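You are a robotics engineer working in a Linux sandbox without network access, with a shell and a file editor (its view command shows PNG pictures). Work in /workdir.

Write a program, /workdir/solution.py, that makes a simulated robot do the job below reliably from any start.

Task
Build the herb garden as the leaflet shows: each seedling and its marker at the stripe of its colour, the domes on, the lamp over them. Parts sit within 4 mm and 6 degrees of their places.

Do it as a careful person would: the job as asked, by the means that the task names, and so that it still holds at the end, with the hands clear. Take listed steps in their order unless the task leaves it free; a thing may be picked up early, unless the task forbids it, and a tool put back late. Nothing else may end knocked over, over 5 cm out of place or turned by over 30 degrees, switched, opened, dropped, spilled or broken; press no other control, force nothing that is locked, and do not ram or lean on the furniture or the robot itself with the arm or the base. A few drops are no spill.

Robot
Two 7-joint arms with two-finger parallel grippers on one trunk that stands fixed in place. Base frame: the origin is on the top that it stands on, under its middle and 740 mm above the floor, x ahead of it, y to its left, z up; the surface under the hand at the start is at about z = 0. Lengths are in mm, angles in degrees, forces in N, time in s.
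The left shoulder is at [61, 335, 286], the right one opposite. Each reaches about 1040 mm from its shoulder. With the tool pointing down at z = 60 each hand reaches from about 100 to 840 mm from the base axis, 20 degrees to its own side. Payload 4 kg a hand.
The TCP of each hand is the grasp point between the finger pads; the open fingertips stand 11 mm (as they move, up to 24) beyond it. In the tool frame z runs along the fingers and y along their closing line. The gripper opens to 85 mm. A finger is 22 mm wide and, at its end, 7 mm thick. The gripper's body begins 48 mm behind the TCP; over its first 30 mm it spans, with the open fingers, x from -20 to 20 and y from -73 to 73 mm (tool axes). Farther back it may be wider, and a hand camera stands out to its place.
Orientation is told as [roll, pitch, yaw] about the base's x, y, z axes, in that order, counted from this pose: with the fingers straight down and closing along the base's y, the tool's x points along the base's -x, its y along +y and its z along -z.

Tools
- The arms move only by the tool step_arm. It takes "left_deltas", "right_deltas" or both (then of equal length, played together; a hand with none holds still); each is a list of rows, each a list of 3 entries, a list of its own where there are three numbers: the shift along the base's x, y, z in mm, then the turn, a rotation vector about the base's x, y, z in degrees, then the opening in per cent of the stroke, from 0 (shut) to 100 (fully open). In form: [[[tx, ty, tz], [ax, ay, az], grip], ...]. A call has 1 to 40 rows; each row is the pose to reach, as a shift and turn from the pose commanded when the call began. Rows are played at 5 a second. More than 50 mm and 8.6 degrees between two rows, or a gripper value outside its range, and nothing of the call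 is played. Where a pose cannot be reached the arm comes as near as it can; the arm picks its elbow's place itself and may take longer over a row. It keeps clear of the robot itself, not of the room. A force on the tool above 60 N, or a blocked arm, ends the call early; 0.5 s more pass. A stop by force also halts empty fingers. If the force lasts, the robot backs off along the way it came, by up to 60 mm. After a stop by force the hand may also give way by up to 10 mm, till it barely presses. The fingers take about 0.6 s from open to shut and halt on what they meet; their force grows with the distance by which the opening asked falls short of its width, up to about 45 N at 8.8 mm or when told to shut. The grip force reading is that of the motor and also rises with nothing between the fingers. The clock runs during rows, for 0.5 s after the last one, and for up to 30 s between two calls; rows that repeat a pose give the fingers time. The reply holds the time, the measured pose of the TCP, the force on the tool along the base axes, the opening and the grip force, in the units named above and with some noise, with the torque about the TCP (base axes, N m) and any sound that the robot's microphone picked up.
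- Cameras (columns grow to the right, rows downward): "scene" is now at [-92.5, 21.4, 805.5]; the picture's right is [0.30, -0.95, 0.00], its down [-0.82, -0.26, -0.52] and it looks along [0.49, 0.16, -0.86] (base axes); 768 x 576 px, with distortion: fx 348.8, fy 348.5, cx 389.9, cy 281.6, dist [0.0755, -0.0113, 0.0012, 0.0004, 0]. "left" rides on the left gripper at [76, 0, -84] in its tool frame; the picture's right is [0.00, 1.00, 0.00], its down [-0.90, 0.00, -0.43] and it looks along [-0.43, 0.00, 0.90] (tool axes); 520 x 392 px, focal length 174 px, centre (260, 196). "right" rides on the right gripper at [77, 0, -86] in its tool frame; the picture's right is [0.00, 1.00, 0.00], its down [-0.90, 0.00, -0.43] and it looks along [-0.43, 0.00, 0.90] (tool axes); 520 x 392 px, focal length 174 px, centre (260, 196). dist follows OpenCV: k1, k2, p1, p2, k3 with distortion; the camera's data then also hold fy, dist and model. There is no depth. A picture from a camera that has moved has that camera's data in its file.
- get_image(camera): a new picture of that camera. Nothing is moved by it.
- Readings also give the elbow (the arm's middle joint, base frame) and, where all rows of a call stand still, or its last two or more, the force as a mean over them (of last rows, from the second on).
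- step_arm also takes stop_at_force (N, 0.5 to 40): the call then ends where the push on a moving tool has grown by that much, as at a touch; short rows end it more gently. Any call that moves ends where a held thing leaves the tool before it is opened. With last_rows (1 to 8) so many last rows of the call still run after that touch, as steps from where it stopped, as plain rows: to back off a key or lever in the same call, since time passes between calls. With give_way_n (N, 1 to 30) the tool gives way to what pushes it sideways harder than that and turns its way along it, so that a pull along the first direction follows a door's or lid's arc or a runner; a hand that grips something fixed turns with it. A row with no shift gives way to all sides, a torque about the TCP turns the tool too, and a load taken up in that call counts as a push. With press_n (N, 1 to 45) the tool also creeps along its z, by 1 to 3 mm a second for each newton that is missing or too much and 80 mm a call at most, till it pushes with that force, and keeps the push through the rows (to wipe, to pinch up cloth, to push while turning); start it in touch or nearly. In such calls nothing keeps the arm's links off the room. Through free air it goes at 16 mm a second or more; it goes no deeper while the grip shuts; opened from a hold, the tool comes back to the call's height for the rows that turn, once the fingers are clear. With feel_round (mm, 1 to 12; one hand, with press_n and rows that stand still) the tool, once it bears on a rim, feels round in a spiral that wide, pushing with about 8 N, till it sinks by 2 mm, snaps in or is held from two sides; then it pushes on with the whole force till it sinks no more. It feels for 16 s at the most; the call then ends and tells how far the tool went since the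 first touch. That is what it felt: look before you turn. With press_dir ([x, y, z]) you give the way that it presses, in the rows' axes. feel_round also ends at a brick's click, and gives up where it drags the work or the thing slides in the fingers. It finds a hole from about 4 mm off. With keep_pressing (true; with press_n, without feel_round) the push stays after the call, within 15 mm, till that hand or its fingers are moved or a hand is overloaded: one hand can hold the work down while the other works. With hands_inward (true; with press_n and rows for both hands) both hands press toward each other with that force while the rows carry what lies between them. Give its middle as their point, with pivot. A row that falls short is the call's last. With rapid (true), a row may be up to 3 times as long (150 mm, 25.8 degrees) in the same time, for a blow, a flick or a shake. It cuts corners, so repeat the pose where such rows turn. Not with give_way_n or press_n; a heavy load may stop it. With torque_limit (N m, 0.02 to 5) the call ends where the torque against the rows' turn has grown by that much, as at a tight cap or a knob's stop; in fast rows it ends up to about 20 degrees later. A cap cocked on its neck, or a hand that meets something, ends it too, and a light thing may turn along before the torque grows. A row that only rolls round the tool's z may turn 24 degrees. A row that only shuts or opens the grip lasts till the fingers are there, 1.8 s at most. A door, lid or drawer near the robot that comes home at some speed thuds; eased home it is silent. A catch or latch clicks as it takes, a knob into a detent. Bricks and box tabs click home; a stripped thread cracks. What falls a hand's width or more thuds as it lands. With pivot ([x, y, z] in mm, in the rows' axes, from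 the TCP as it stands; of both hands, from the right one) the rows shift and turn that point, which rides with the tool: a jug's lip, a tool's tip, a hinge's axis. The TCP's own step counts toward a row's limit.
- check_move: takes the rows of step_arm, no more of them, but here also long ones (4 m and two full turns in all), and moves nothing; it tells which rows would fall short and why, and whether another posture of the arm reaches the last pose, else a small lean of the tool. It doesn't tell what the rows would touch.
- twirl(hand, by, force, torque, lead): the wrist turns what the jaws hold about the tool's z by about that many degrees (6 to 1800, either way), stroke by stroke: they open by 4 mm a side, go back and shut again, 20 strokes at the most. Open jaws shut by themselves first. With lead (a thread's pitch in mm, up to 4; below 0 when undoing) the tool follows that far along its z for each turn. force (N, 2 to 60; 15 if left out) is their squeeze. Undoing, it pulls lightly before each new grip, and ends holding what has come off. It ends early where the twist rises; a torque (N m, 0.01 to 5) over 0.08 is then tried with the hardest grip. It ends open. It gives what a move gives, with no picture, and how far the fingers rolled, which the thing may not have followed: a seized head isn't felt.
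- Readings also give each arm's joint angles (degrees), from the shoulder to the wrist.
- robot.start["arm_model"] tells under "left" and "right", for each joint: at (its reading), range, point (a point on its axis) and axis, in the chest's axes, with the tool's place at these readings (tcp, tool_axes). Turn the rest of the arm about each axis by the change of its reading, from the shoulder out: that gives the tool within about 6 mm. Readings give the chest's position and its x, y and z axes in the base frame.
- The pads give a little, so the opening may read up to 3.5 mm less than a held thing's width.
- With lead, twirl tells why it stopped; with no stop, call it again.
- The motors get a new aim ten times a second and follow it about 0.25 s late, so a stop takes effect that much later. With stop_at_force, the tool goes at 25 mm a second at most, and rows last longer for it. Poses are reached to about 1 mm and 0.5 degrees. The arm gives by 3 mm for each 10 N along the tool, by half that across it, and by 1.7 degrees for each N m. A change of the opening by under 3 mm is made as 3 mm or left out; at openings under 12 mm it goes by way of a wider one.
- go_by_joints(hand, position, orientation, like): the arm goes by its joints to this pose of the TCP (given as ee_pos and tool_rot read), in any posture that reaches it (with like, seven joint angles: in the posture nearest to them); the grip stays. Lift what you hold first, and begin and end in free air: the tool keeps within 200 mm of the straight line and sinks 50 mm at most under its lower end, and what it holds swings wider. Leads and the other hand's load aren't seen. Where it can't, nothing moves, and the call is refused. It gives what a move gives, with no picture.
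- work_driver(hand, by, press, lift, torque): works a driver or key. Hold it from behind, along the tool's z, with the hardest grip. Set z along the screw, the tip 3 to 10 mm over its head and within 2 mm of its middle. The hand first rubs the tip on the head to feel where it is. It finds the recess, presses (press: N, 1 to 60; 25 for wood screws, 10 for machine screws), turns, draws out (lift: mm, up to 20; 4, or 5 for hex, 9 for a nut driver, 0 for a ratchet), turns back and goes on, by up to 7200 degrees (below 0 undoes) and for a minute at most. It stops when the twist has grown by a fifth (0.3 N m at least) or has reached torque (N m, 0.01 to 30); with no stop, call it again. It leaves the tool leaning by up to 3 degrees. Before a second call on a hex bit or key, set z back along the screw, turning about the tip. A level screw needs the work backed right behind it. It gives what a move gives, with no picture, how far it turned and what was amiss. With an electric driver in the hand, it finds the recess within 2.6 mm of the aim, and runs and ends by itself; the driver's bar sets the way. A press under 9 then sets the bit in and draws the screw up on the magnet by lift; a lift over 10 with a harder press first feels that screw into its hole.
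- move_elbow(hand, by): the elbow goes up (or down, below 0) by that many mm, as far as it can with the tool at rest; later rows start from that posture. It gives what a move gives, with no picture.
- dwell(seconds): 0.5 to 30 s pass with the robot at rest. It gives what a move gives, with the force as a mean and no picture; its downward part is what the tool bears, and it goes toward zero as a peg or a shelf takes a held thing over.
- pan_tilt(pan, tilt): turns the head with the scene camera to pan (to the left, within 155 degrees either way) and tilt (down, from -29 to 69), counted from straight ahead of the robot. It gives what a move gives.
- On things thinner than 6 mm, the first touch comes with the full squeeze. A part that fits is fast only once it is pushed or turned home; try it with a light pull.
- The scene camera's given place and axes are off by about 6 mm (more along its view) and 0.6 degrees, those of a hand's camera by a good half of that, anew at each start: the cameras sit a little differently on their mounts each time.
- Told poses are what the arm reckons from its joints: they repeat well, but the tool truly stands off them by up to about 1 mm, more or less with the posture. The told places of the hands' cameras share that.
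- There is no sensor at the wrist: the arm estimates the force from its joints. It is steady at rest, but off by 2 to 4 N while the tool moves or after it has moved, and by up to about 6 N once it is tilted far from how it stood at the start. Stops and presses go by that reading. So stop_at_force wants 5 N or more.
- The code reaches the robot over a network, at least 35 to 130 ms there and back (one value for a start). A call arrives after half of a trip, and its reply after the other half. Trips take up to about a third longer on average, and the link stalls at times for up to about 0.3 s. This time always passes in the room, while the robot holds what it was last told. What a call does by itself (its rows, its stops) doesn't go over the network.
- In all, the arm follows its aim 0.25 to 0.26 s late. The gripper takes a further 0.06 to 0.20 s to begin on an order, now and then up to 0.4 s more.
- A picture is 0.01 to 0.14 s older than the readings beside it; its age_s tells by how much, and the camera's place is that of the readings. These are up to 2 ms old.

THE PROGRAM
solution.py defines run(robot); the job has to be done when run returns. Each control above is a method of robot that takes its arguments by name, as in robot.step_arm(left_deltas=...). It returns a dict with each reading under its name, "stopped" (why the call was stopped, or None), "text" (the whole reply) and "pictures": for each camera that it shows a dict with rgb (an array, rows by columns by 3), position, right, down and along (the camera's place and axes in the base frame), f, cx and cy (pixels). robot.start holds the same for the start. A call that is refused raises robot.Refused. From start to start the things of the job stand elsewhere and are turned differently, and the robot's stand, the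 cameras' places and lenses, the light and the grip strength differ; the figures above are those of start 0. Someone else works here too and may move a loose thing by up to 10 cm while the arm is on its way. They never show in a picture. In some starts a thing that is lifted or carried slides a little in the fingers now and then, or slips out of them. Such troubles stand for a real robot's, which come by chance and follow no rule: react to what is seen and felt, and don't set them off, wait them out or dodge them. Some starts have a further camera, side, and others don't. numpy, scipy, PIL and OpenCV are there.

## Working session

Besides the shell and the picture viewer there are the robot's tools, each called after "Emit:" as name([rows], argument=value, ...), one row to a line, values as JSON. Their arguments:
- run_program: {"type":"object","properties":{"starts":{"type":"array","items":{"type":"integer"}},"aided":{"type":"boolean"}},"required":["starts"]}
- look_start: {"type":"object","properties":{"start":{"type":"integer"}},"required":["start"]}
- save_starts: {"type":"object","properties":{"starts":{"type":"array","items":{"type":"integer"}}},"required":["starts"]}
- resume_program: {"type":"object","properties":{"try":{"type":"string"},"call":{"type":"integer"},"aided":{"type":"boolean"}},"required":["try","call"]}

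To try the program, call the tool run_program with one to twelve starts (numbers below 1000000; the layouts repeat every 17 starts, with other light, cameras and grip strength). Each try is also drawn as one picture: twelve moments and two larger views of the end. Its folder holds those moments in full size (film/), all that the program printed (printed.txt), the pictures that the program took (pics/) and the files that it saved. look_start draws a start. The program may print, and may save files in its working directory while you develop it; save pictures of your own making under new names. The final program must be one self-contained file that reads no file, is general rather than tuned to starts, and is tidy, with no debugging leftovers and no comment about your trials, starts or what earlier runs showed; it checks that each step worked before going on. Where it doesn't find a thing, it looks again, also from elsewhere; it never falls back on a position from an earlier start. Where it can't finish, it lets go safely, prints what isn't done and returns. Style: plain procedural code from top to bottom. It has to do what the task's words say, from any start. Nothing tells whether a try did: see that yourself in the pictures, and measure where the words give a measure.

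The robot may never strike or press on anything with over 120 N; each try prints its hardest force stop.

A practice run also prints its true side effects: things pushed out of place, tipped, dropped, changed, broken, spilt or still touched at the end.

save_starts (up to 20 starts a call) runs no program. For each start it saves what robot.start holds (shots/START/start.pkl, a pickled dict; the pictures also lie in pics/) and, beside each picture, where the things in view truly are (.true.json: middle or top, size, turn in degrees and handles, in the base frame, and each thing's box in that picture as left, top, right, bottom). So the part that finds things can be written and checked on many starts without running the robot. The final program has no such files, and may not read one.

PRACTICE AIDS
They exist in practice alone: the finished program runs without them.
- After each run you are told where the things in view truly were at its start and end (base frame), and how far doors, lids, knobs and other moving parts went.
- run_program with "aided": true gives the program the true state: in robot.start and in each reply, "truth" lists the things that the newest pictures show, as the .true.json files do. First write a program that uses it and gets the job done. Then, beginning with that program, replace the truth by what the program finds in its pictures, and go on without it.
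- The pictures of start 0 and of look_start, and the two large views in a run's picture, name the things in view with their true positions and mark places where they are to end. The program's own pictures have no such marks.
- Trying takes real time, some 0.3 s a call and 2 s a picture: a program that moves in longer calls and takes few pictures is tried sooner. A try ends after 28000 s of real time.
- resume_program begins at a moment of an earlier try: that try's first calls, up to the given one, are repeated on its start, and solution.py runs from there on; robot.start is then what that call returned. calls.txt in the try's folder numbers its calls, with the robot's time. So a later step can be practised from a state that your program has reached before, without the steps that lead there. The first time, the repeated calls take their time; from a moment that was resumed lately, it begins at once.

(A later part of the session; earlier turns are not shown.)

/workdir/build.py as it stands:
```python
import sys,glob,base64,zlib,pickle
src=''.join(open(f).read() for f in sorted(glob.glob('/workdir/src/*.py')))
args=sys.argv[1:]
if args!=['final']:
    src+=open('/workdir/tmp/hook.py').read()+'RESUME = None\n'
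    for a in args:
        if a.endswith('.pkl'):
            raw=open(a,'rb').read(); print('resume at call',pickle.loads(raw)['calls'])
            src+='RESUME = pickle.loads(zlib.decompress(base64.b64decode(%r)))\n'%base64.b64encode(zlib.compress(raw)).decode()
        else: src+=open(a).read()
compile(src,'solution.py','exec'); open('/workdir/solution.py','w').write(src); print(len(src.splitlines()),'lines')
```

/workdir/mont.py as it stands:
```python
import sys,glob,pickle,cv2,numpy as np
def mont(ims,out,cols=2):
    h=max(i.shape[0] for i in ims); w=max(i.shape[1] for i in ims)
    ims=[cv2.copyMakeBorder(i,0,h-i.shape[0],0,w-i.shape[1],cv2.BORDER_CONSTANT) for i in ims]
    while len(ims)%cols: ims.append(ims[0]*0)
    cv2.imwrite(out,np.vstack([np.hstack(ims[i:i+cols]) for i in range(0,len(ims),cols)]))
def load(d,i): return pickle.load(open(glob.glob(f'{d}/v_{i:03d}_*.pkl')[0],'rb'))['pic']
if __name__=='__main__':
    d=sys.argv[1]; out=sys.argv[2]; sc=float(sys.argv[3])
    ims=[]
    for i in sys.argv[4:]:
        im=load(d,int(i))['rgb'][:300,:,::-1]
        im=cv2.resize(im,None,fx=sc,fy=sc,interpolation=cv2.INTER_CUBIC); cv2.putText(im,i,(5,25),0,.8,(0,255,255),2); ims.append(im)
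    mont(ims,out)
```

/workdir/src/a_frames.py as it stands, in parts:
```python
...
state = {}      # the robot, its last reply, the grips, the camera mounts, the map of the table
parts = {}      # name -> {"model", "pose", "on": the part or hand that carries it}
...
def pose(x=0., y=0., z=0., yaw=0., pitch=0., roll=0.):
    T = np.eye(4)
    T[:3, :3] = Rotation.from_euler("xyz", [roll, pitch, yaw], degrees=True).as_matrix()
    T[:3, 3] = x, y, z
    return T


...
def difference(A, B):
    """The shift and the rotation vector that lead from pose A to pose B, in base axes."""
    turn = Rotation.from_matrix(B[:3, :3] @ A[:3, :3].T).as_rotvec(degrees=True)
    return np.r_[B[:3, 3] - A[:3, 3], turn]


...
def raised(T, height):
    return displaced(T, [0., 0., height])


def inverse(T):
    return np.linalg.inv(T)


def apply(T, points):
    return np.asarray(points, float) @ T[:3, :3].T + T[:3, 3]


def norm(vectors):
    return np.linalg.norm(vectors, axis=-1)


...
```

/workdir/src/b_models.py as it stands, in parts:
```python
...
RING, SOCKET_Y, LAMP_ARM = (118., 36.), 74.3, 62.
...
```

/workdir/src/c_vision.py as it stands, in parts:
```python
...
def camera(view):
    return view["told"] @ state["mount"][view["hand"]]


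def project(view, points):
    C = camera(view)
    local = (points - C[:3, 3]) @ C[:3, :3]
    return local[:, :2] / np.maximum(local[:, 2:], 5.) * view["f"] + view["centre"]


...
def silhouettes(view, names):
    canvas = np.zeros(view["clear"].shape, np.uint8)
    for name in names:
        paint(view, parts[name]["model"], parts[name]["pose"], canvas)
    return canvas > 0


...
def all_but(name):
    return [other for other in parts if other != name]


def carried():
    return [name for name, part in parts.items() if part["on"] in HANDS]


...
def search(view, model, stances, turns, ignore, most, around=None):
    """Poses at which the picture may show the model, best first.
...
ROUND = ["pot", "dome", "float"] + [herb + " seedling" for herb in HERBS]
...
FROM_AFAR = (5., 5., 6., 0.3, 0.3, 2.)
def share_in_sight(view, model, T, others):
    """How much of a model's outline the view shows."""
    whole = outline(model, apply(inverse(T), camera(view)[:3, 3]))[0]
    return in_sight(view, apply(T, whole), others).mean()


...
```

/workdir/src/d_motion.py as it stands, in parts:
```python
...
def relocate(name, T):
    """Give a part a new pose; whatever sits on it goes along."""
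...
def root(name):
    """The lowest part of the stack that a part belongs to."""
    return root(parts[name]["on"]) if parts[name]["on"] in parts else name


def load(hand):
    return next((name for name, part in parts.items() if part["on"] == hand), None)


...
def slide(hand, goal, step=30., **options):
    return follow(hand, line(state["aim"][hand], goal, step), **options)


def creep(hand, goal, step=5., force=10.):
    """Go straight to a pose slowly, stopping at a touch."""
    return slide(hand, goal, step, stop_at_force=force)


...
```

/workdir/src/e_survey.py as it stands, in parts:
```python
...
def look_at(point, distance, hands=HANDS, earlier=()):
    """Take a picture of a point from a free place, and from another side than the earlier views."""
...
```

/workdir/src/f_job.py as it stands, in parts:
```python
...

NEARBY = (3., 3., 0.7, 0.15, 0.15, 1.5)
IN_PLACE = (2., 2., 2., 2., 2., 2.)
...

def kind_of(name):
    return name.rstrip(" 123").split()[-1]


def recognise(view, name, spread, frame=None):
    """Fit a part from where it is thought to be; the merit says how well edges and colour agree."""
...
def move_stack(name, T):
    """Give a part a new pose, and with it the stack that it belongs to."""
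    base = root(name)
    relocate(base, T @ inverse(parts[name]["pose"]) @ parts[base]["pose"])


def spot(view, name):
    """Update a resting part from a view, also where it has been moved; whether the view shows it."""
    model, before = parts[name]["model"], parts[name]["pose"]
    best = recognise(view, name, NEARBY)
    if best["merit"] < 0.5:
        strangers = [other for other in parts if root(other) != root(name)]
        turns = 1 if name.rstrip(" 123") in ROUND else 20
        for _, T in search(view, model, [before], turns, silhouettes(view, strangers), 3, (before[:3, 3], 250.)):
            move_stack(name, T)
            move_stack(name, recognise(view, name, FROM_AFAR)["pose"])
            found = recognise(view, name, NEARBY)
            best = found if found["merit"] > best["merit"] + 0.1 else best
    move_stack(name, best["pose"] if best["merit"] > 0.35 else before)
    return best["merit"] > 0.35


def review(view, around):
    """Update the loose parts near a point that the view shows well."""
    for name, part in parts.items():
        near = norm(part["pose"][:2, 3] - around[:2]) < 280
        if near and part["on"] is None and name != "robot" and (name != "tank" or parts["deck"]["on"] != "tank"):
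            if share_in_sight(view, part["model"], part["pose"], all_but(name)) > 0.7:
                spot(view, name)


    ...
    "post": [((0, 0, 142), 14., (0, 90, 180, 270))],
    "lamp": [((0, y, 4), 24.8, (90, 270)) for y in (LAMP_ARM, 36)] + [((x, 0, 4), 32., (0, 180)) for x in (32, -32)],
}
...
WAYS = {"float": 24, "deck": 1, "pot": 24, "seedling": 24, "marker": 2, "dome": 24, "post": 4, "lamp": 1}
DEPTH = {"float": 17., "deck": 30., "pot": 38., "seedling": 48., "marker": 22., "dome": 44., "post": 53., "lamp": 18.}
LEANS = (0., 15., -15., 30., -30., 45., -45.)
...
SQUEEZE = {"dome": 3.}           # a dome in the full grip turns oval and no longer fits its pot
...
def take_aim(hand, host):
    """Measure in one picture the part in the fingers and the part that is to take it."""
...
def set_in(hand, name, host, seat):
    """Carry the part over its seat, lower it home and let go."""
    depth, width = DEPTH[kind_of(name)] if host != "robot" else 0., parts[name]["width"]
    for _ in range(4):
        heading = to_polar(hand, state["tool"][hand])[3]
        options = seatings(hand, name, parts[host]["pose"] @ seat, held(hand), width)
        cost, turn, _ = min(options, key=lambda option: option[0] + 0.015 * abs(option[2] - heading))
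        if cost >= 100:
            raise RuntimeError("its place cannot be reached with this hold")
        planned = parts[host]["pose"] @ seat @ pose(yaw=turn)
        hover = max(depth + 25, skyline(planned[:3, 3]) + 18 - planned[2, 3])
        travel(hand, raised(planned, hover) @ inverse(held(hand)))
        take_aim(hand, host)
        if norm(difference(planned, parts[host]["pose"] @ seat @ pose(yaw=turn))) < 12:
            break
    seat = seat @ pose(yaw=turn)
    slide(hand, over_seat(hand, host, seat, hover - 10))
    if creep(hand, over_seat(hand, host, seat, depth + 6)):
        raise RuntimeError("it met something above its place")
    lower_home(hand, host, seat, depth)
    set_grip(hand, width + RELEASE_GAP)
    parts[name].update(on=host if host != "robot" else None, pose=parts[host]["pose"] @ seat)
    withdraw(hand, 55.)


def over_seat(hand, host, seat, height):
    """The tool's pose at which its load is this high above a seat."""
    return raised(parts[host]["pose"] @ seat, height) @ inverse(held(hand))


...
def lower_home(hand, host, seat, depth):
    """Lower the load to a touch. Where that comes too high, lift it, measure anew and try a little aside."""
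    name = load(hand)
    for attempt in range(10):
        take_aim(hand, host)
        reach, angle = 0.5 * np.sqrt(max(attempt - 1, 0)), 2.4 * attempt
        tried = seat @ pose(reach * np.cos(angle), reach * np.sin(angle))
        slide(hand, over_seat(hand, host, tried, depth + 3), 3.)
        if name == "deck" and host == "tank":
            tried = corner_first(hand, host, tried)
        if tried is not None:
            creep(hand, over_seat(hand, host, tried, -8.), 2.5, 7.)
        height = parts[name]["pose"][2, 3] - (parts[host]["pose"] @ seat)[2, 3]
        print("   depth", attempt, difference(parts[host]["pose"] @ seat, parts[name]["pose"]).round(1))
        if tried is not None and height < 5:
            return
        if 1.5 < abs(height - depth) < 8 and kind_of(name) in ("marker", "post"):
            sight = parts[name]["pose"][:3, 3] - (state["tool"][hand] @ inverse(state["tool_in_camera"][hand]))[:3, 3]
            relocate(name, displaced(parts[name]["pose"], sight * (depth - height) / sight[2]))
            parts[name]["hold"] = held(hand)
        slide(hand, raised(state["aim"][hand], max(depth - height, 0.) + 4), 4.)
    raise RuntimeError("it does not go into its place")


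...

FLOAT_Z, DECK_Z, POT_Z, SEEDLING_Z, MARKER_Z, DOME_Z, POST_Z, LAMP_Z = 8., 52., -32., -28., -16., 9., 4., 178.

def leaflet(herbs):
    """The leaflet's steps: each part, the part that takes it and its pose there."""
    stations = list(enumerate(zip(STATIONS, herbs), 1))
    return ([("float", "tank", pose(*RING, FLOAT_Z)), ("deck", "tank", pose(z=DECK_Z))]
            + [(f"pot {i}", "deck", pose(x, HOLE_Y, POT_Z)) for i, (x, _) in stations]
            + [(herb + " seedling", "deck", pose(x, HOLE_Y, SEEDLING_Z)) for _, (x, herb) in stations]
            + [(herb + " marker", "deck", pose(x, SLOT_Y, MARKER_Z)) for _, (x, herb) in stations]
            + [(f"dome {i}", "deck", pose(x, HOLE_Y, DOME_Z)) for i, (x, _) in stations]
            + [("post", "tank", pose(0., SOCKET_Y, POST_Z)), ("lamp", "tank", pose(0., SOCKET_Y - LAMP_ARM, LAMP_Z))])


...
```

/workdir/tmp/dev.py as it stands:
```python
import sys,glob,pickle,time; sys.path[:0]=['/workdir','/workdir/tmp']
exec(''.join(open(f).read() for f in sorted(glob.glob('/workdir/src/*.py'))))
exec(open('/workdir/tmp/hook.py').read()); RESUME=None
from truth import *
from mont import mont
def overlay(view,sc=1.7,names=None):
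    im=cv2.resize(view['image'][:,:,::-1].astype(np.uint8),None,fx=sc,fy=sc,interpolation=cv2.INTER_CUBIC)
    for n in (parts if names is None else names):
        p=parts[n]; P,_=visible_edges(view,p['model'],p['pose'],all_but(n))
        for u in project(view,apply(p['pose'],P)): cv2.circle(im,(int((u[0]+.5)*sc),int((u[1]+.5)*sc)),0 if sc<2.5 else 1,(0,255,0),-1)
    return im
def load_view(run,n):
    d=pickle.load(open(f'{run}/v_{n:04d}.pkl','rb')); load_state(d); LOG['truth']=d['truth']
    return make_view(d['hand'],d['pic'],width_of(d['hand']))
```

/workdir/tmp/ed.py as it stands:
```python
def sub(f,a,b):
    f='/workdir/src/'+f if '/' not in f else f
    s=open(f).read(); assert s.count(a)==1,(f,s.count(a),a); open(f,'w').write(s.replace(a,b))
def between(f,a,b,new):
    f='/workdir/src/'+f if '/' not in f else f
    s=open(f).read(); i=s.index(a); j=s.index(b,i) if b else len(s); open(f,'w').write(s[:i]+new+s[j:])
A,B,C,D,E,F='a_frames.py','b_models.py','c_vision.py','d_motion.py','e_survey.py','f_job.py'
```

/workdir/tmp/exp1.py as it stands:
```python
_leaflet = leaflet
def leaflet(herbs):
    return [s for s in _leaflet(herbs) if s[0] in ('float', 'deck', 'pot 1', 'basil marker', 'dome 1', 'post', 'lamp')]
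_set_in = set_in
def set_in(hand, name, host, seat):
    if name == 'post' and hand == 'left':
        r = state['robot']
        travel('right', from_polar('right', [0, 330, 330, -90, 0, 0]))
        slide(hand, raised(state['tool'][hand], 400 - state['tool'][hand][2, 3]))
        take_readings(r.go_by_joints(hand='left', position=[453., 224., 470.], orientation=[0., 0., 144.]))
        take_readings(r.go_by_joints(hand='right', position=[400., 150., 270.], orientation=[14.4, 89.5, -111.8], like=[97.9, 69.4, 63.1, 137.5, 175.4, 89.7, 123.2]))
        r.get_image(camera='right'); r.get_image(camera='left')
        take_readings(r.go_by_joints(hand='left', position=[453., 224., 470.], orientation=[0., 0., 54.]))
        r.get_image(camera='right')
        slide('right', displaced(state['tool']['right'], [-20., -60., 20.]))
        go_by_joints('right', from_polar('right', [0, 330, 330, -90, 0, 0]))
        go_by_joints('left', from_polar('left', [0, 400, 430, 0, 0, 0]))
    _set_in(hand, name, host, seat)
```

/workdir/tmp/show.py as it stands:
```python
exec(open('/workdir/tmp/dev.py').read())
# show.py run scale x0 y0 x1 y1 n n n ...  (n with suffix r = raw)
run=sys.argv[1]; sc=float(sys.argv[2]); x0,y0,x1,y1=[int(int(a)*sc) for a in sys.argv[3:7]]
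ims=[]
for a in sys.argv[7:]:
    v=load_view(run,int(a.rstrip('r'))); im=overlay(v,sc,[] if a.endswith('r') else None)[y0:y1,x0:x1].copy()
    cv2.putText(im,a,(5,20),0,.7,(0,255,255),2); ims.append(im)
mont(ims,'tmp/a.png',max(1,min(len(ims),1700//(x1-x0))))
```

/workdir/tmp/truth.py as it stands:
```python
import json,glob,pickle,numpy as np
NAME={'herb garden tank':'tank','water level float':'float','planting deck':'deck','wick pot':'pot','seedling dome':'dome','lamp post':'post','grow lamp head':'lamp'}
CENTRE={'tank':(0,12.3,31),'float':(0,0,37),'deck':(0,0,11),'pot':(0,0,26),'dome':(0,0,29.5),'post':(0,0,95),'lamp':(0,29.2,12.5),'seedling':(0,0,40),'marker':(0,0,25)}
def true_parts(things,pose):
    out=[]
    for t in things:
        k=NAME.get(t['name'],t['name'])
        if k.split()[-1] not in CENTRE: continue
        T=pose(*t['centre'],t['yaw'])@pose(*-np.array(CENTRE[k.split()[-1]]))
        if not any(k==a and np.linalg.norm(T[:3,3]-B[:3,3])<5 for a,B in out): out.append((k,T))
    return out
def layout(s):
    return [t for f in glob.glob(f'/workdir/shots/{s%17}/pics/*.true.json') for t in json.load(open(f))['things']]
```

View /workdir/tmp/b.png

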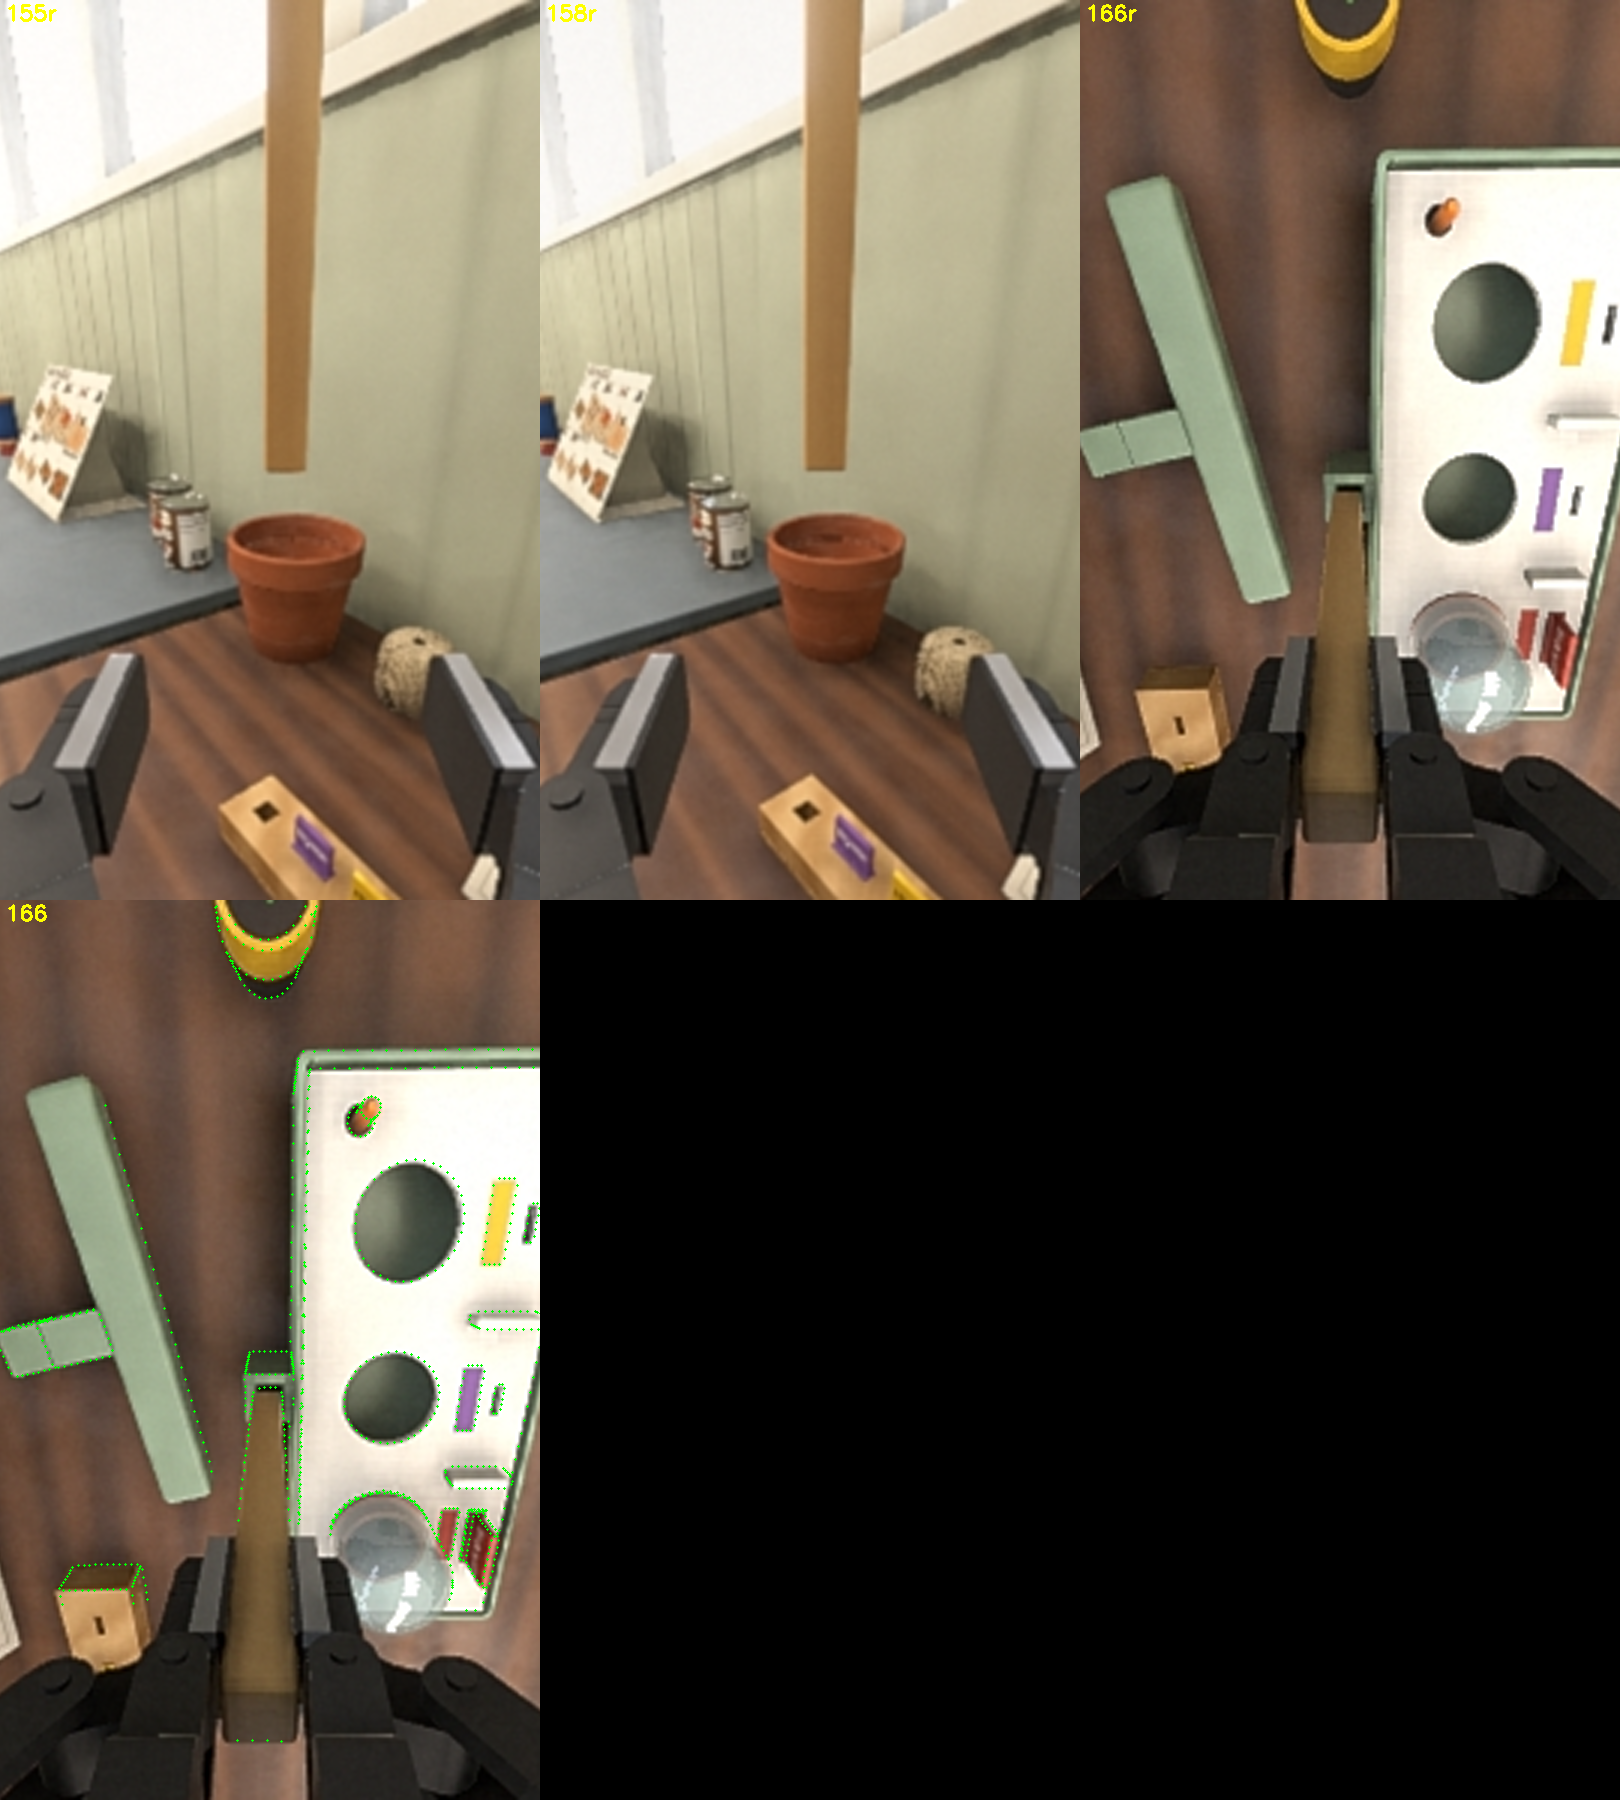

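View /workdir/tmp/a.png

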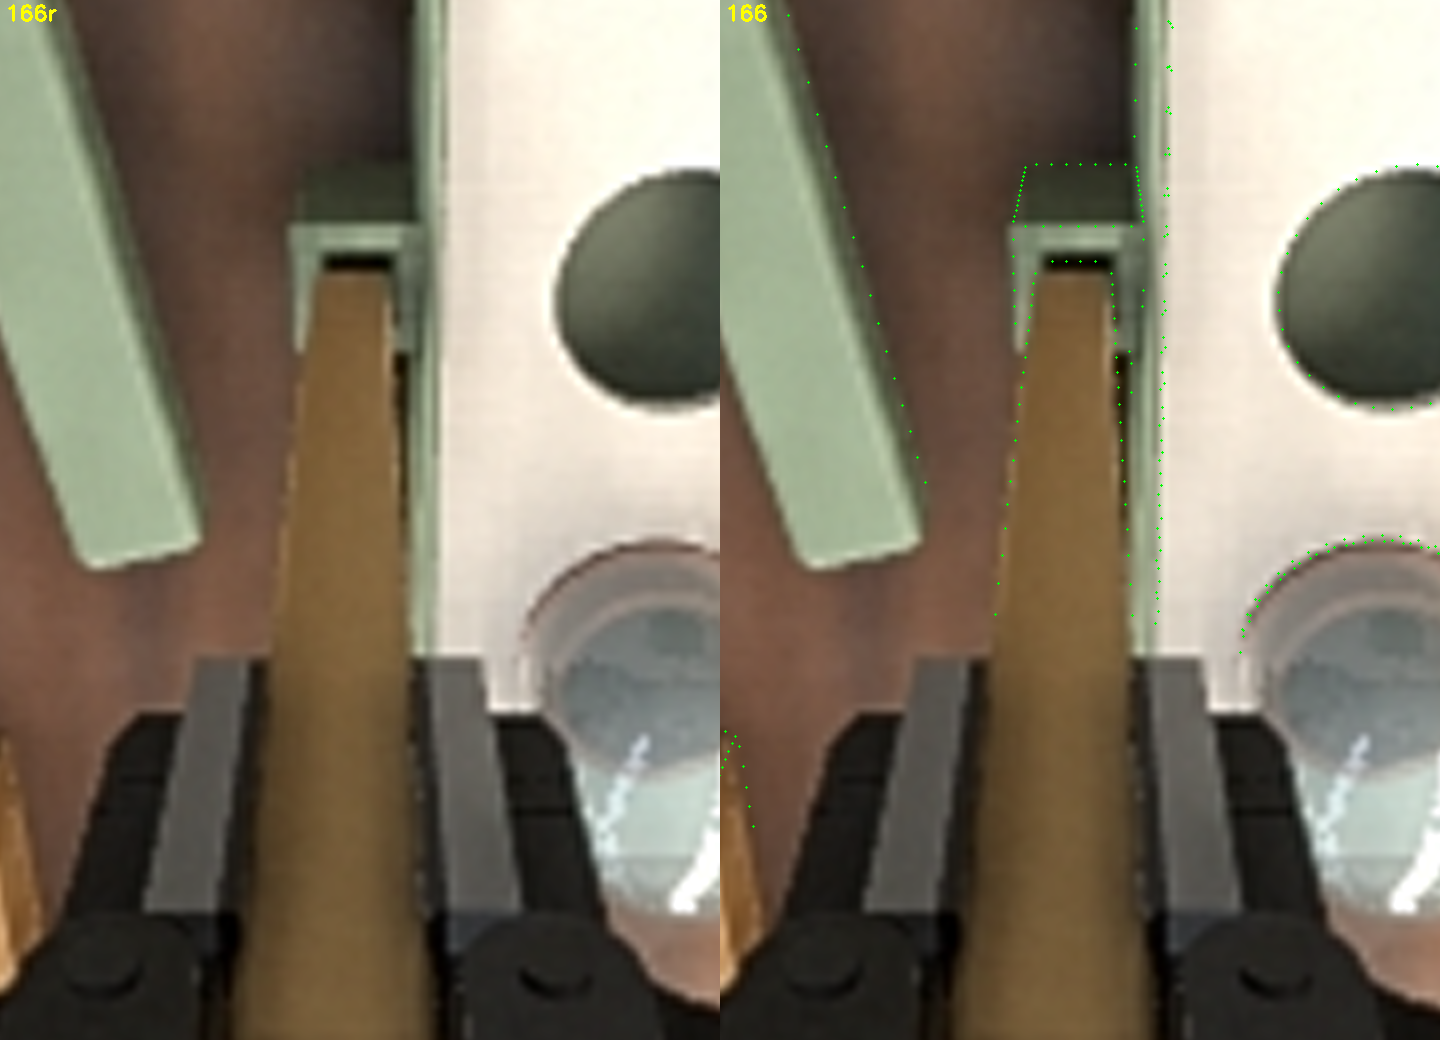

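```bash
cd /workdir && python3 - <<'E'
exec(open('/workdir/tmp/ed.py').read())
sub(F,"9., 4., 178.","9., 20., 190.")
sub(F,'"post": 53., "lamp": 18.','"post": 37., "lamp": 20.')
open('/workdir/tmp/exp2.py','w').write('''
_leaflet = leaflet
def leaflet(herbs):
    return [s for s in _leaflet(herbs) if s[0] in ('float', 'deck', 'pot 1', 'basil marker', 'dome 1', 'post', 'lamp')]
_lower_home = lower_home
def lower_home(hand, host, seat, depth):
    _lower_home(hand, host, seat, depth)
    name = load(hand)
    creep(hand, over_seat(hand, host, seat, -20.), 1.5, 25.)
    print("   pushed", difference(parts[host]["pose"] @ seat, parts[name]["pose"]).round(1), state['reply']['text'][-600:])
    take_aim(hand, host)
    slide(hand, raised(state['aim'][hand], 1.))
_check = check_seated
def check_seated(hand, name, host, seat):
    _check(hand, name, host, seat)
    if name == 'lamp':
        vs = []
        for i in range(3):
            v = look_at(parts['lamp']['pose'][:3, 3], 260., earlier=vs); vs.append(v)
            spot(v, 'tank'); recognise(v, 'lamp', IN_PLACE); recognise(v, 'post', IN_PLACE)
''')
E
python3 build.py runs/016_start21/s_post.pkl tmp/exp2.py
```

```text
resume at call 142
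1568 lines
```

Emit:
resume_program(try="016_start21", call=142, aided=true)

```text
start 21: the program ran to its end; ended at 326 s after 33 calls; force stops 0; side effects: hg lamp is still touched; picture: runs/017_start21/film.png
truly, at the start (base frame, mm): herb garden tank middle [327.0, -23.0, 31.0], turned -90.0 degrees; water level float middle [159.0, 59.0, 37.0], turned -168.0 degrees; planting deck middle [301.0, 350.0, 11.0], turned 109.0 degrees; wick pot middle [184.0, -118.0, 26.0], turned -97.0 degrees; basil seedling middle [371.0, -363.0, 40.0], turned 142.0 degrees; basil marker middle [511.0, 150.0, 33.0], turned -88.0 degrees; seedling dome middle [490.0, -263.0, 30.0], turned -100.0 degrees; wick pot middle [270.0, -287.0, 26.0], turned -116.0 degrees; thyme seedling middle [287.0, -550.0, 40.0], turned 92.0 degrees; thyme marker middle [507.0, 254.0, 33.0], turned -88.0 degrees; seedling dome middle [651.0, -350.0, 30.0], turned 3.0 degrees; wick pot middle [306.0, -461.0, 26.0], turned 48.0 degrees; chives seedling middle [389.0, -211.0, 40.0], turned 180.0 degrees; chives marker middle [509.0, 202.0, 33.0], turned -88.0 degrees; seedling dome middle [594.0, -457.0, 30.0], turned -10.0 degrees; lamp post middle [505.0, 304.0, 101.0], turned -88.0 degrees
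truly, at the end (base frame, mm): herb garden tank middle [327.0, -22.0, 31.0], turned -90.0 degrees; water level float middle [350.0, -141.0, 45.0], turned 153.0 degrees; planting deck middle [316.0, -21.0, 63.0], turned -90.0 degrees; wick pot middle [184.0, -118.0, 26.0], turned -97.0 degrees; basil seedling middle [371.0, -363.0, 40.0], turned 142.0 degrees; basil marker middle [273.0, 59.0, 61.0], turned -90.0 degrees; seedling dome middle [327.0, 59.0, 91.0], turned -46.0 degrees; wick pot middle [327.0, 59.0, 46.0], turned -85.0 degrees; thyme seedling middle [287.0, -550.0, 40.0], turned 92.0 degrees; thyme marker middle [507.0, 254.0, 33.0], turned -88.0 degrees; seedling dome middle [651.0, -350.0, 30.0], turned 3.0 degrees; wick pot middle [306.0, -461.0, 26.0], turned 48.0 degrees; chives seedling middle [389.0, -211.0, 40.0], turned 180.0 degrees; chives marker middle [509.0, 202.0, 33.0], turned -88.0 degrees; seedling dome middle [594.0, -457.0, 30.0], turned -10.0 degrees; lamp post middle [389.0, -23.0, 115.0], turned -90.0 degrees
.1, 0.1, 285.8]
chest axes: [[1.0, 0.0, 0.0002], [0.0, 1.0, 0.0], [-0.0002, 0.0, 1.0]]
head pan, tilt: [-3.3, 62.3]
  #160 picture left
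    held post [0.92, 0.94, 0.86] d[-0.5, -1.0, -0.8, 0.2, 0.1, -0.0]
    rec tank sp3.0 m0.93 s0.95 n117 d[-0.7, 0.1, -1.2, -0.0, -0.0, -0.1]
  #161 step l t300 n1 [389.7, -24.2, 174.2] [-0.1, -0.4, 179.8] F[-0.2, 2.8, 14.2] w14.1 q[65, 33, 28, 91, -17, 61, -32] 
  #162 step l t301 n2 [389.4, -24.0, 174.2] [-0.2, -0.4, 179.8] F[-0.9, 0.8, 0.8] w24.0 q[65, 33, 28, 91, -17, 61, -32] 
  #163 step l t303 n6 [388.6, -23.5, 221.9] [-0.1, -0.3, 179.8] F[-0.8, 0.6, -0.2] w24.0 q[65, 29, 29, 87, -15, 68, -34] 
  #164 picture left
    rec tank sp3.0 m0.91 s0.93 n148 d[0.2, 0.3, -0.5, -0.0, -0.0, 0.0]
    rec post sp2.0 m1.00 s1.00 n45 d[-0.4, -0.1, -0.0, 0.1, -0.2, -0.6]
   seated post 1.0 [-0.4 -0.1 -0.   0.1 -0.2 -0.6]
== lamp call 164 t 303 wall 142
    grasp lamp left [-39.0, 595.0, 28.0, -129.0, -0.0, 0.0] at [0.0, 62.0, 28.0] 0.1s
  #165 step r t305 n3 [361.5, -439.1, 330.0] [0.3, -0.2, -109.9] F[-0.7, 0.0, 1.0] w66.4 q[-2, 1, 18, 101, 0, 77, 91] 
  #166 step l t312 n29 [524.4, -41.5, 157.7] [0.3, -0.2, 12.0] F[1.1, 1.5, 1.3] w40.7 q[35, 46, -8, 65, 6, 69, 125] 
  #167 picture left
    rec lamp sp3.0 m0.99 s0.99 n127 d[-0.8, -0.7, 0.2, -0.0, -0.0, -0.0]
    rec rack sp3.0 m0.94 s0.94 n142 d[-0.7, -0.2, -0.2, -0.0, -0.0, 0.1]
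    rec lamp sp3.0 m0.99 s0.99 n127 d[-0.0, -0.0, 0.1, -0.0, -0.0, 0.0]
  #168 step l t313 n1 [524.2, -42.2, 157.8] [0.3, -0.2, 12.1] F[1.2, 0.7, 0.7] w41.1 q[35, 46, -8, 65, 6, 70, 125] 
  #169 step l t319 n26 [523.7, -42.0, 32.1] [0.3, -0.2, 12.1] F[0.3, -0.2, 0.2] w40.7 q[35, 55, -8, 72, 9, 54, 123] 
  #170 picture left
    rec lamp sp3.0 m0.98 s0.98 n104 d[0.2, 0.1, -0.9, -0.0, 0.1, 0.0]
  #171 step l t320 n2 [524.5, -41.7, 27.6] [-0.2, -0.1, 12.1] F[-0.7, 0.7, 1.1] w40.7 q[35, 55, -7, 72, 7, 53, 125] 
  #172 step l t321 n2 [524.3, -41.7, 27.3] [-0.2, -0.1, 12.0] F[-0.7, 0.7, 1.1] w25.3 q[35, 55, -7, 72, 7, 53, 125] 
  #173 step l t323 n6 [523.9, -41.3, 87.3] [-0.2, -0.1, 12.1] F[0.8, 0.5, -0.9] w25.3 q[34, 50, -8, 70, 7, 60, 125] 
  #174 step l t326 n10 [387.5, -22.5, 260.2] [-0.1, -0.1, 0.0] F[0.5, 0.2, 0.0] w25.3 q[38, 26, -14, 82, 7, 72, 127] 
  #175 picture left
    held lamp [0.95, 0.95, 0.96] d[0.4, -0.1, -0.2, -0.0, 0.5, 0.1]
    rec tank sp3.0 m0.34 s0.97 n38 d[6.2, -0.0, -0.1, -0.0, 0.0, -0.1]
lamp: the tank is not where it was
Not done: the lamp and all steps after it.
== end t 326 wall 182
```

```bash
cd /workdir && grep -E "^==|depth|seated|grasp|held|pushed|#15" runs/017_start21/printed.txt | cut -c1-170; python3 tmp/show.py runs/017_start21 3 0 0 520 300 175r 175 
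```

```text
== post call 142 t 267 wall 63
    grasp post left [-3.0, 445.0, 172.0, 6.0, -0.0, 0.0] at [0.0, 0.0, 166.0] 0.1s
  #150 step l t277 n6 [504.9, 303.4, 232.0] [0.0, 0.0, -177.8] F[0.4, 0.9, -0.2] w14.1 q[28, 25, 36, 94, -16, 67, 10] 
  #151 step r t281 n17 [379.1, -331.4, 330.0] [0.3, 0.4, -90.1] F[1.1, 0.9, 1.4] w66.4 q[8, 1, 9, 101, -1, 77, 91] 
  #152 step l t285 n15 [391.6, -21.9, 304.0] [-0.2, 0.2, 179.9] F[1.2, 1.1, 0.5] w14.1 q[66, 26, 31, 77, -13, 81, -36] 
  #153 picture left
    held post [0.94, 0.88, 0.91] d[1.7, -0.5, 0.6, 0.1, 0.5, 0.0]
  #154 step l t286 n1 [388.7, -23.9, 295.2] [-0.1, -0.4, -179.6] F[0.9, 1.3, 1.7] w14.1 q[67, 26, 32, 78, -14, 80, -35] 
  #155 step l t289 n14 [388.0, -23.1, 228.8] [-0.2, -0.4, -179.6] F[0.0, -0.1, 1.0] w14.1 q[66, 29, 30, 86, -15, 70, -34] 
  #156 picture left
    held post [0.93, 0.94, 0.94] d[1.6, -0.3, 0.2, -0.0, 0.5, 0.0]
  #157 step l t291 n2 [388.6, -23.5, 225.9] [-0.1, -0.4, -179.6] F[-0.6, 0.1, 0.8] w14.1 q[66, 29, 30, 86, -15, 69, -34] 
  #158 step l t295 n20 [389.2, -23.5, 185.9] [-0.2, -0.5, -179.7] F[-0.2, 1.3, 1.5] w14.1 q[65, 32, 29, 90, -17, 63, -32] stopped in row 19 (left hand): the force on the 
   depth 0 [ 0.6  0.2  0.2  0.1 -0.   0.1]
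  #159 step l t298 n14 [389.8, -24.1, 174.3] [0.0, -0.5, 179.8] F[-0.6, 2.5, 16.7] w14.1 q[65, 33, 28, 91, -17, 61, -32] 
   pushed [  1.2  -1.  -11.4  -0.1  -0.   -0.4] gripper_force: 20.4
    held post [0.92, 0.94, 0.86] d[-0.5, -1.0, -0.8, 0.2, 0.1, -0.0]
   seated post 1.0 [-0.4 -0.1 -0.   0.1 -0.2 -0.6]
== lamp call 164 t 303 wall 142
    grasp lamp left [-39.0, 595.0, 28.0, -129.0, -0.0, 0.0] at [0.0, 62.0, 28.0] 0.1s
    held lamp [0.95, 0.95, 0.96] d[0.4, -0.1, -0.2, -0.0, 0.5, 0.1]
== end t 326 wall 182
```

View /workdir/tmp/a.png

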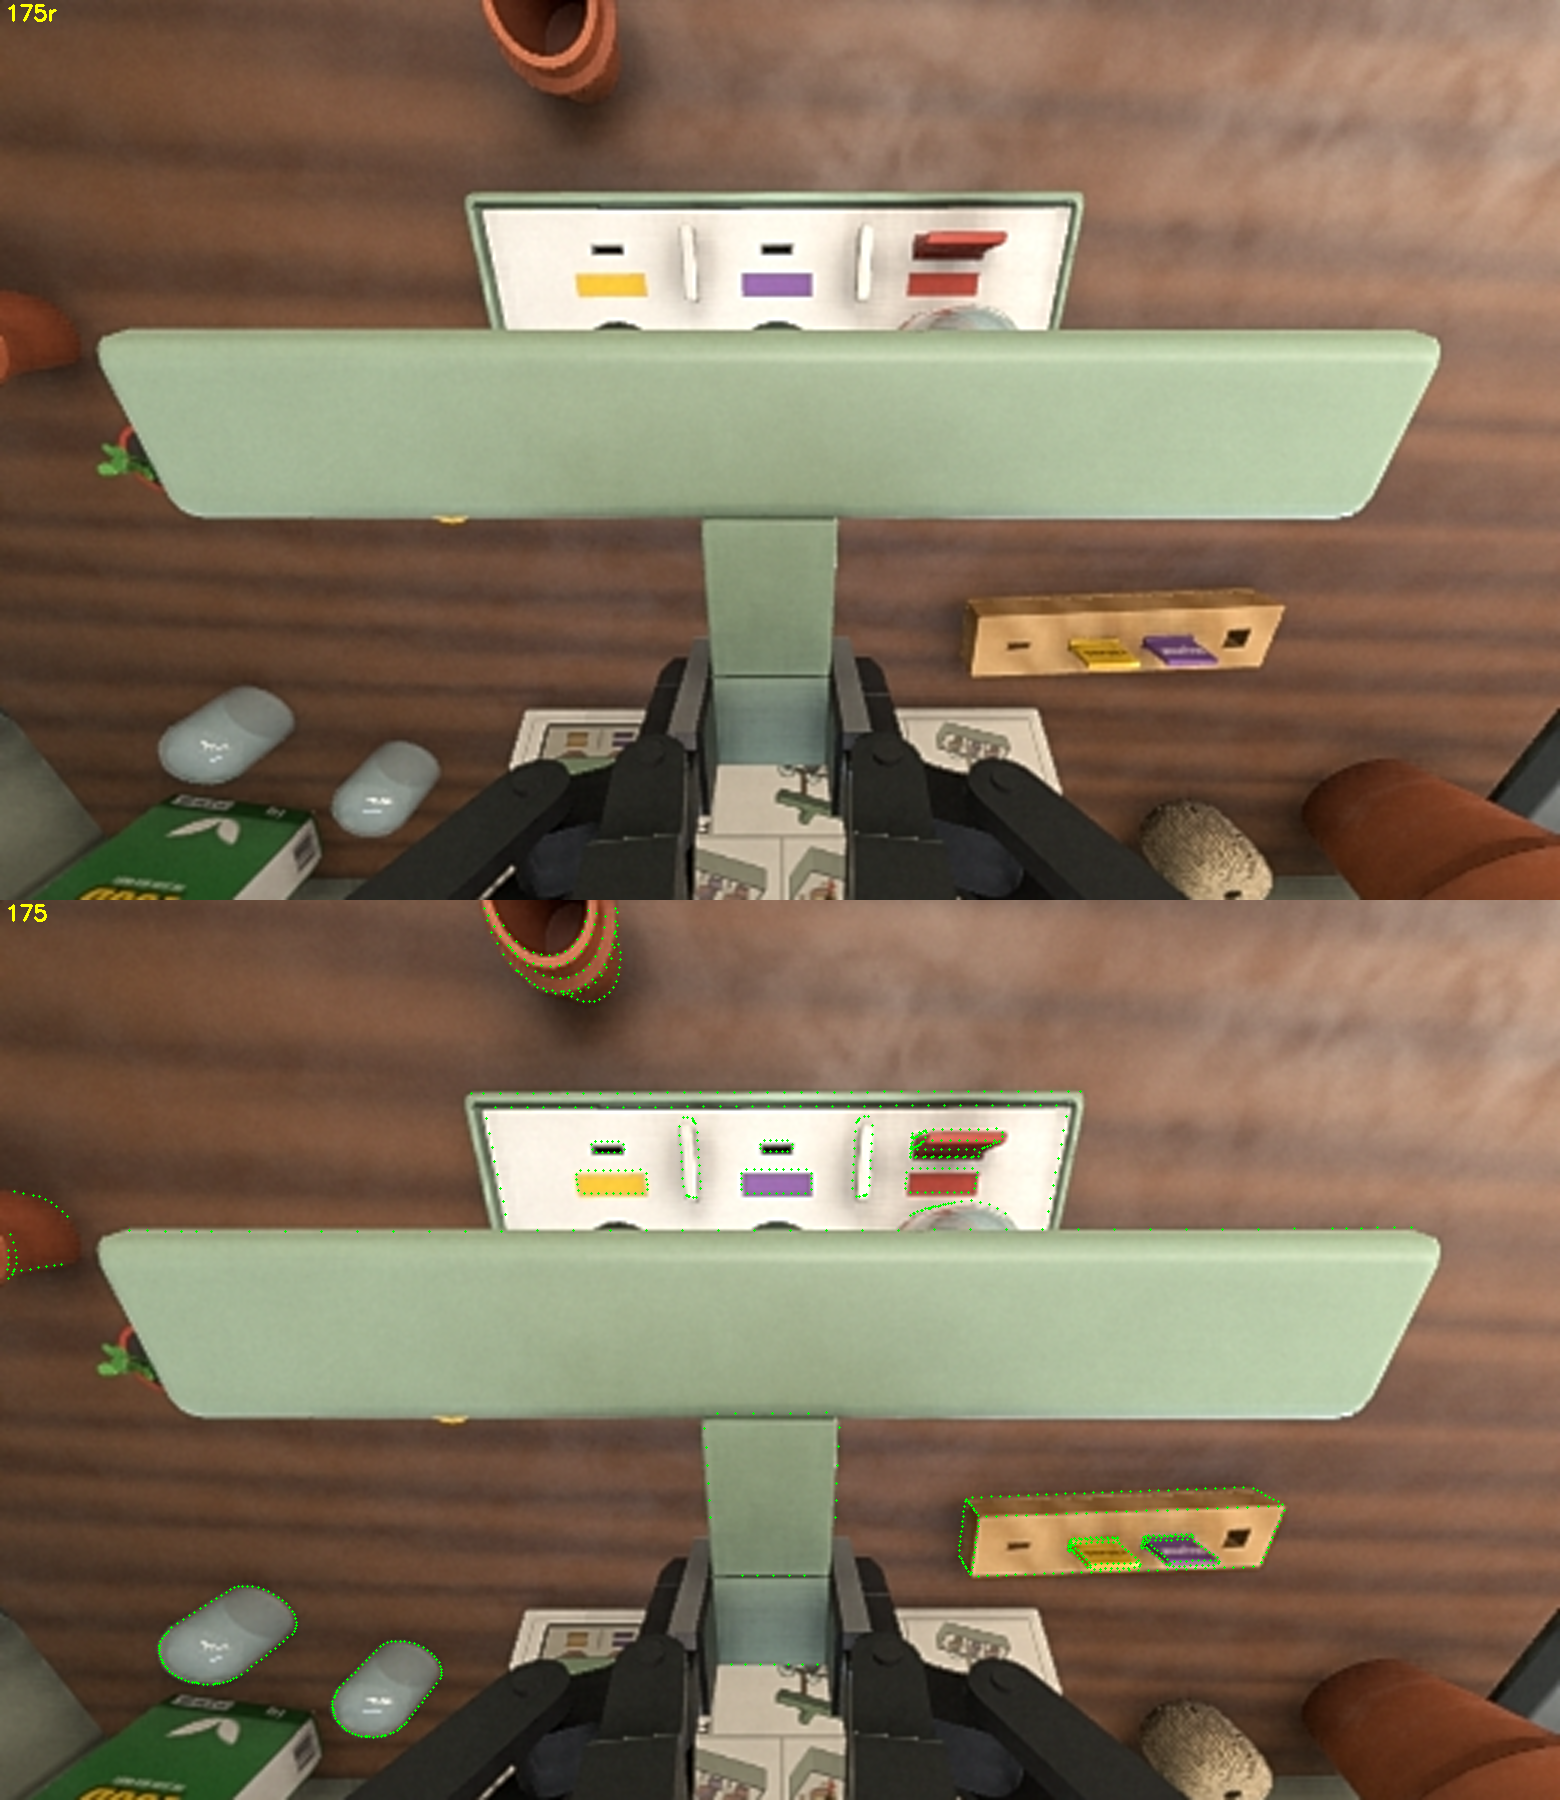

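```bash
cd /workdir && cat > tmp/t6.py <<'E'
exec(open('/workdir/tmp/dev.py').read())
import os
ims=[]
for run in ['runs/014_start21','runs/017_start21']:
  for f in sorted(glob.glob(run+'/v_*.pkl')):
    n=int(f[-8:-4]); d=pickle.load(open(f,'rb'))
    if 'thyme marker' not in d['parts']: continue
    v=load_view(run,n); T=parts['thyme marker']['pose']; c=apply(T,[0,0,38]); e=apply(inverse(T),camera(v)[:3,3])
    u=project(v,c[None])[0]
    if 25<u[0]<495 and 25<u[1]<275 and norm(e)<330:
        im=v['image'][int(u[1])-24:int(u[1])+24,int(u[0])-24:int(u[0])+24,::-1].astype(np.uint8)
        im=cv2.resize(im,None,fx=6,fy=6,interpolation=cv2.INTER_CUBIC); cv2.putText(im,f'{n} y{e[1]:.0f}',(5,20),0,.7,(0,255,255),2); ims.append(im)
mont(ims[:15],'tmp/a.png',5)
E
python3 tmp/t6.py
```

```text
(no output)
```

View /workdir/tmp/a.png

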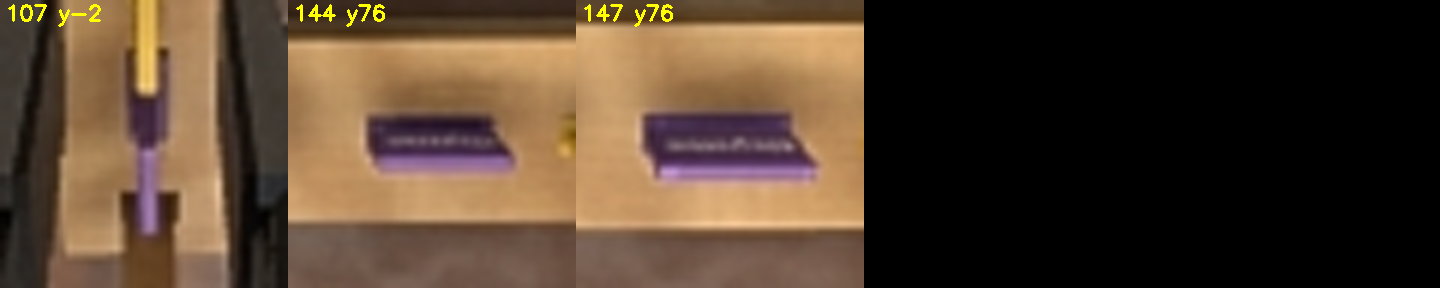

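```bash
cd /workdir && python3 - <<'E'
exec(open('/workdir/tmp/ed.py').read())
between(F,"NEARBY = (3.","def kind_of",'''NEARBY, SNUG = (3., 3., 0.7, 0.15, 0.15, 1.5), (0.8, 0.8, 0.4, 0.1, 0.1, 0.4)
LEANING, IN_PLACE = (0.8, 0.8, 0.4, 0.7, 0.7, 1.), (2., 2., 2., 2., 2., 2.)
FIRM, SHIFTED, TURNED = (1., 0.6, 1., 0.4, 1., 0.4), (5., 0.6, 5., 0.4, 1.5, 0.4), (6., 0.6, 6., 0.4, 10., 0.4)


''')
between(F,"def spot(view, name):","def review(",'''def anchor(name):
    """The part by which the stack of a part is best recognised."""
    return "deck" if root(name) == root("deck") else root(name)


def spot(view, name):
    """Update a resting part and its stack from a view, also where it has been moved; whether the view shows it."""
    base = anchor(name)
    model, before = parts[base]["model"], parts[base]["pose"]
    best = recognise(view, base, NEARBY)
    if best["merit"] < 0.5:
        strangers = [other for other in parts if root(other) != root(base)]
        turns = 1 if base.rstrip(" 123") in ROUND else 20
        for _, T in search(view, model, [before], turns, silhouettes(view, strangers), 3, (before[:3, 3], 250.)):
            move_stack(base, T)
            move_stack(base, recognise(view, base, FROM_AFAR)["pose"])
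            found = recognise(view, base, NEARBY)
            best = found if found["merit"] > best["merit"] + 0.1 else best
    move_stack(base, best["pose"] if best["merit"] > 0.35 else before)
    if name != base:
        found = recognise(view, name, SNUG if name == "tank" else LEANING)
        if found["merit"] > 0.5:
            relocate(name, found["pose"])
    return best["merit"] > 0.35


''')
sub(F,'''        if near and part["on"] is None and name != "robot" and (name != "tank" or parts["deck"]["on"] != "tank"):
            if share_in_sight(view, part["model"], part["pose"], all_but(name)) > 0.7:
                spot(view, name)''','''        strangers = [other for other in parts if root(other) != root(name)]
        if near and name == anchor(name) and name not in ["robot"] + carried():
            if share_in_sight(view, part["model"], part["pose"], strangers) > 0.7:
                spot(view, name)''')
sub(F,'''    "lamp": [((0, y, 4), 24.8, (90, 270)) for y in (LAMP_ARM, 36)] + [((x, 0, 4), 32., (0, 180)) for x in (32, -32)],''',
'''    "lamp": [((0, LAMP_ARM, 4), 24.8, (90,))] + [((x, 0, 4), 32., (0, 180)) for x in (32, -32)]
    + [((0, LAMP_ARM, 4), 24.8, (270,))],''')
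sub(F,'''    seat = seat @ pose(yaw=turn)
    slide(hand, over_seat(hand, host, seat, hover - 10))
    if creep(hand, over_seat(hand, host, seat, depth + 6)):
        raise RuntimeError("it met something above its place")
    lower_home(hand, host, seat, depth)''','''    turned = seat @ pose(yaw=turn)
    slide(hand, over_seat(hand, host, turned, hover - 10))
    if creep(hand, over_seat(hand, host, turned, depth + 6)):
        raise RuntimeError("it met something above its place")
    lower_home(hand, host, turned, depth)''')
sub(F,'''            creep(hand, over_seat(hand, host, tried, -8.), 2.5, 7.)''','''            creep(hand, over_seat(hand, host, tried, -3. if kind_of(name) in SQUEEZE else -8.), 2.5, 7.)''')
sub(F,'''("lamp", "tank", pose(0., SOCKET_Y - LAMP_ARM, LAMP_Z))''','''("lamp", "post", pose(0., -LAMP_ARM, LAMP_Z))''')
sub(F,"9., 20., 190.","9., 20., 170.")
E
sed -i 's/-20.), 1.5, 25.)/-12.), 1.5, 15.)/' tmp/exp2.py; python3 build.py runs/017_start21/s_lamp.pkl tmp/exp2.py; python3 - <<'E'
import pickle,numpy as np
d=pickle.load(open('/workdir/runs/017_start21/s_lamp.pkl','rb')); print(d['parts']['post']['pose'].round(2), d['parts']['tank']['pose'].round(2))
E
```

```text
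resume at call 164
1580 lines
[[  0.     1.     0.   387.76]
 [ -1.     0.     0.   -22.59]
 [  0.    -0.     1.    17.42]
 [  0.     0.     0.     1.  ]] [[  0.     1.     0.   313.46]
 [ -1.     0.     0.   -22.68]
 [  0.    -0.     1.    -2.57]
 [  0.     0.     0.     1.  ]]
```

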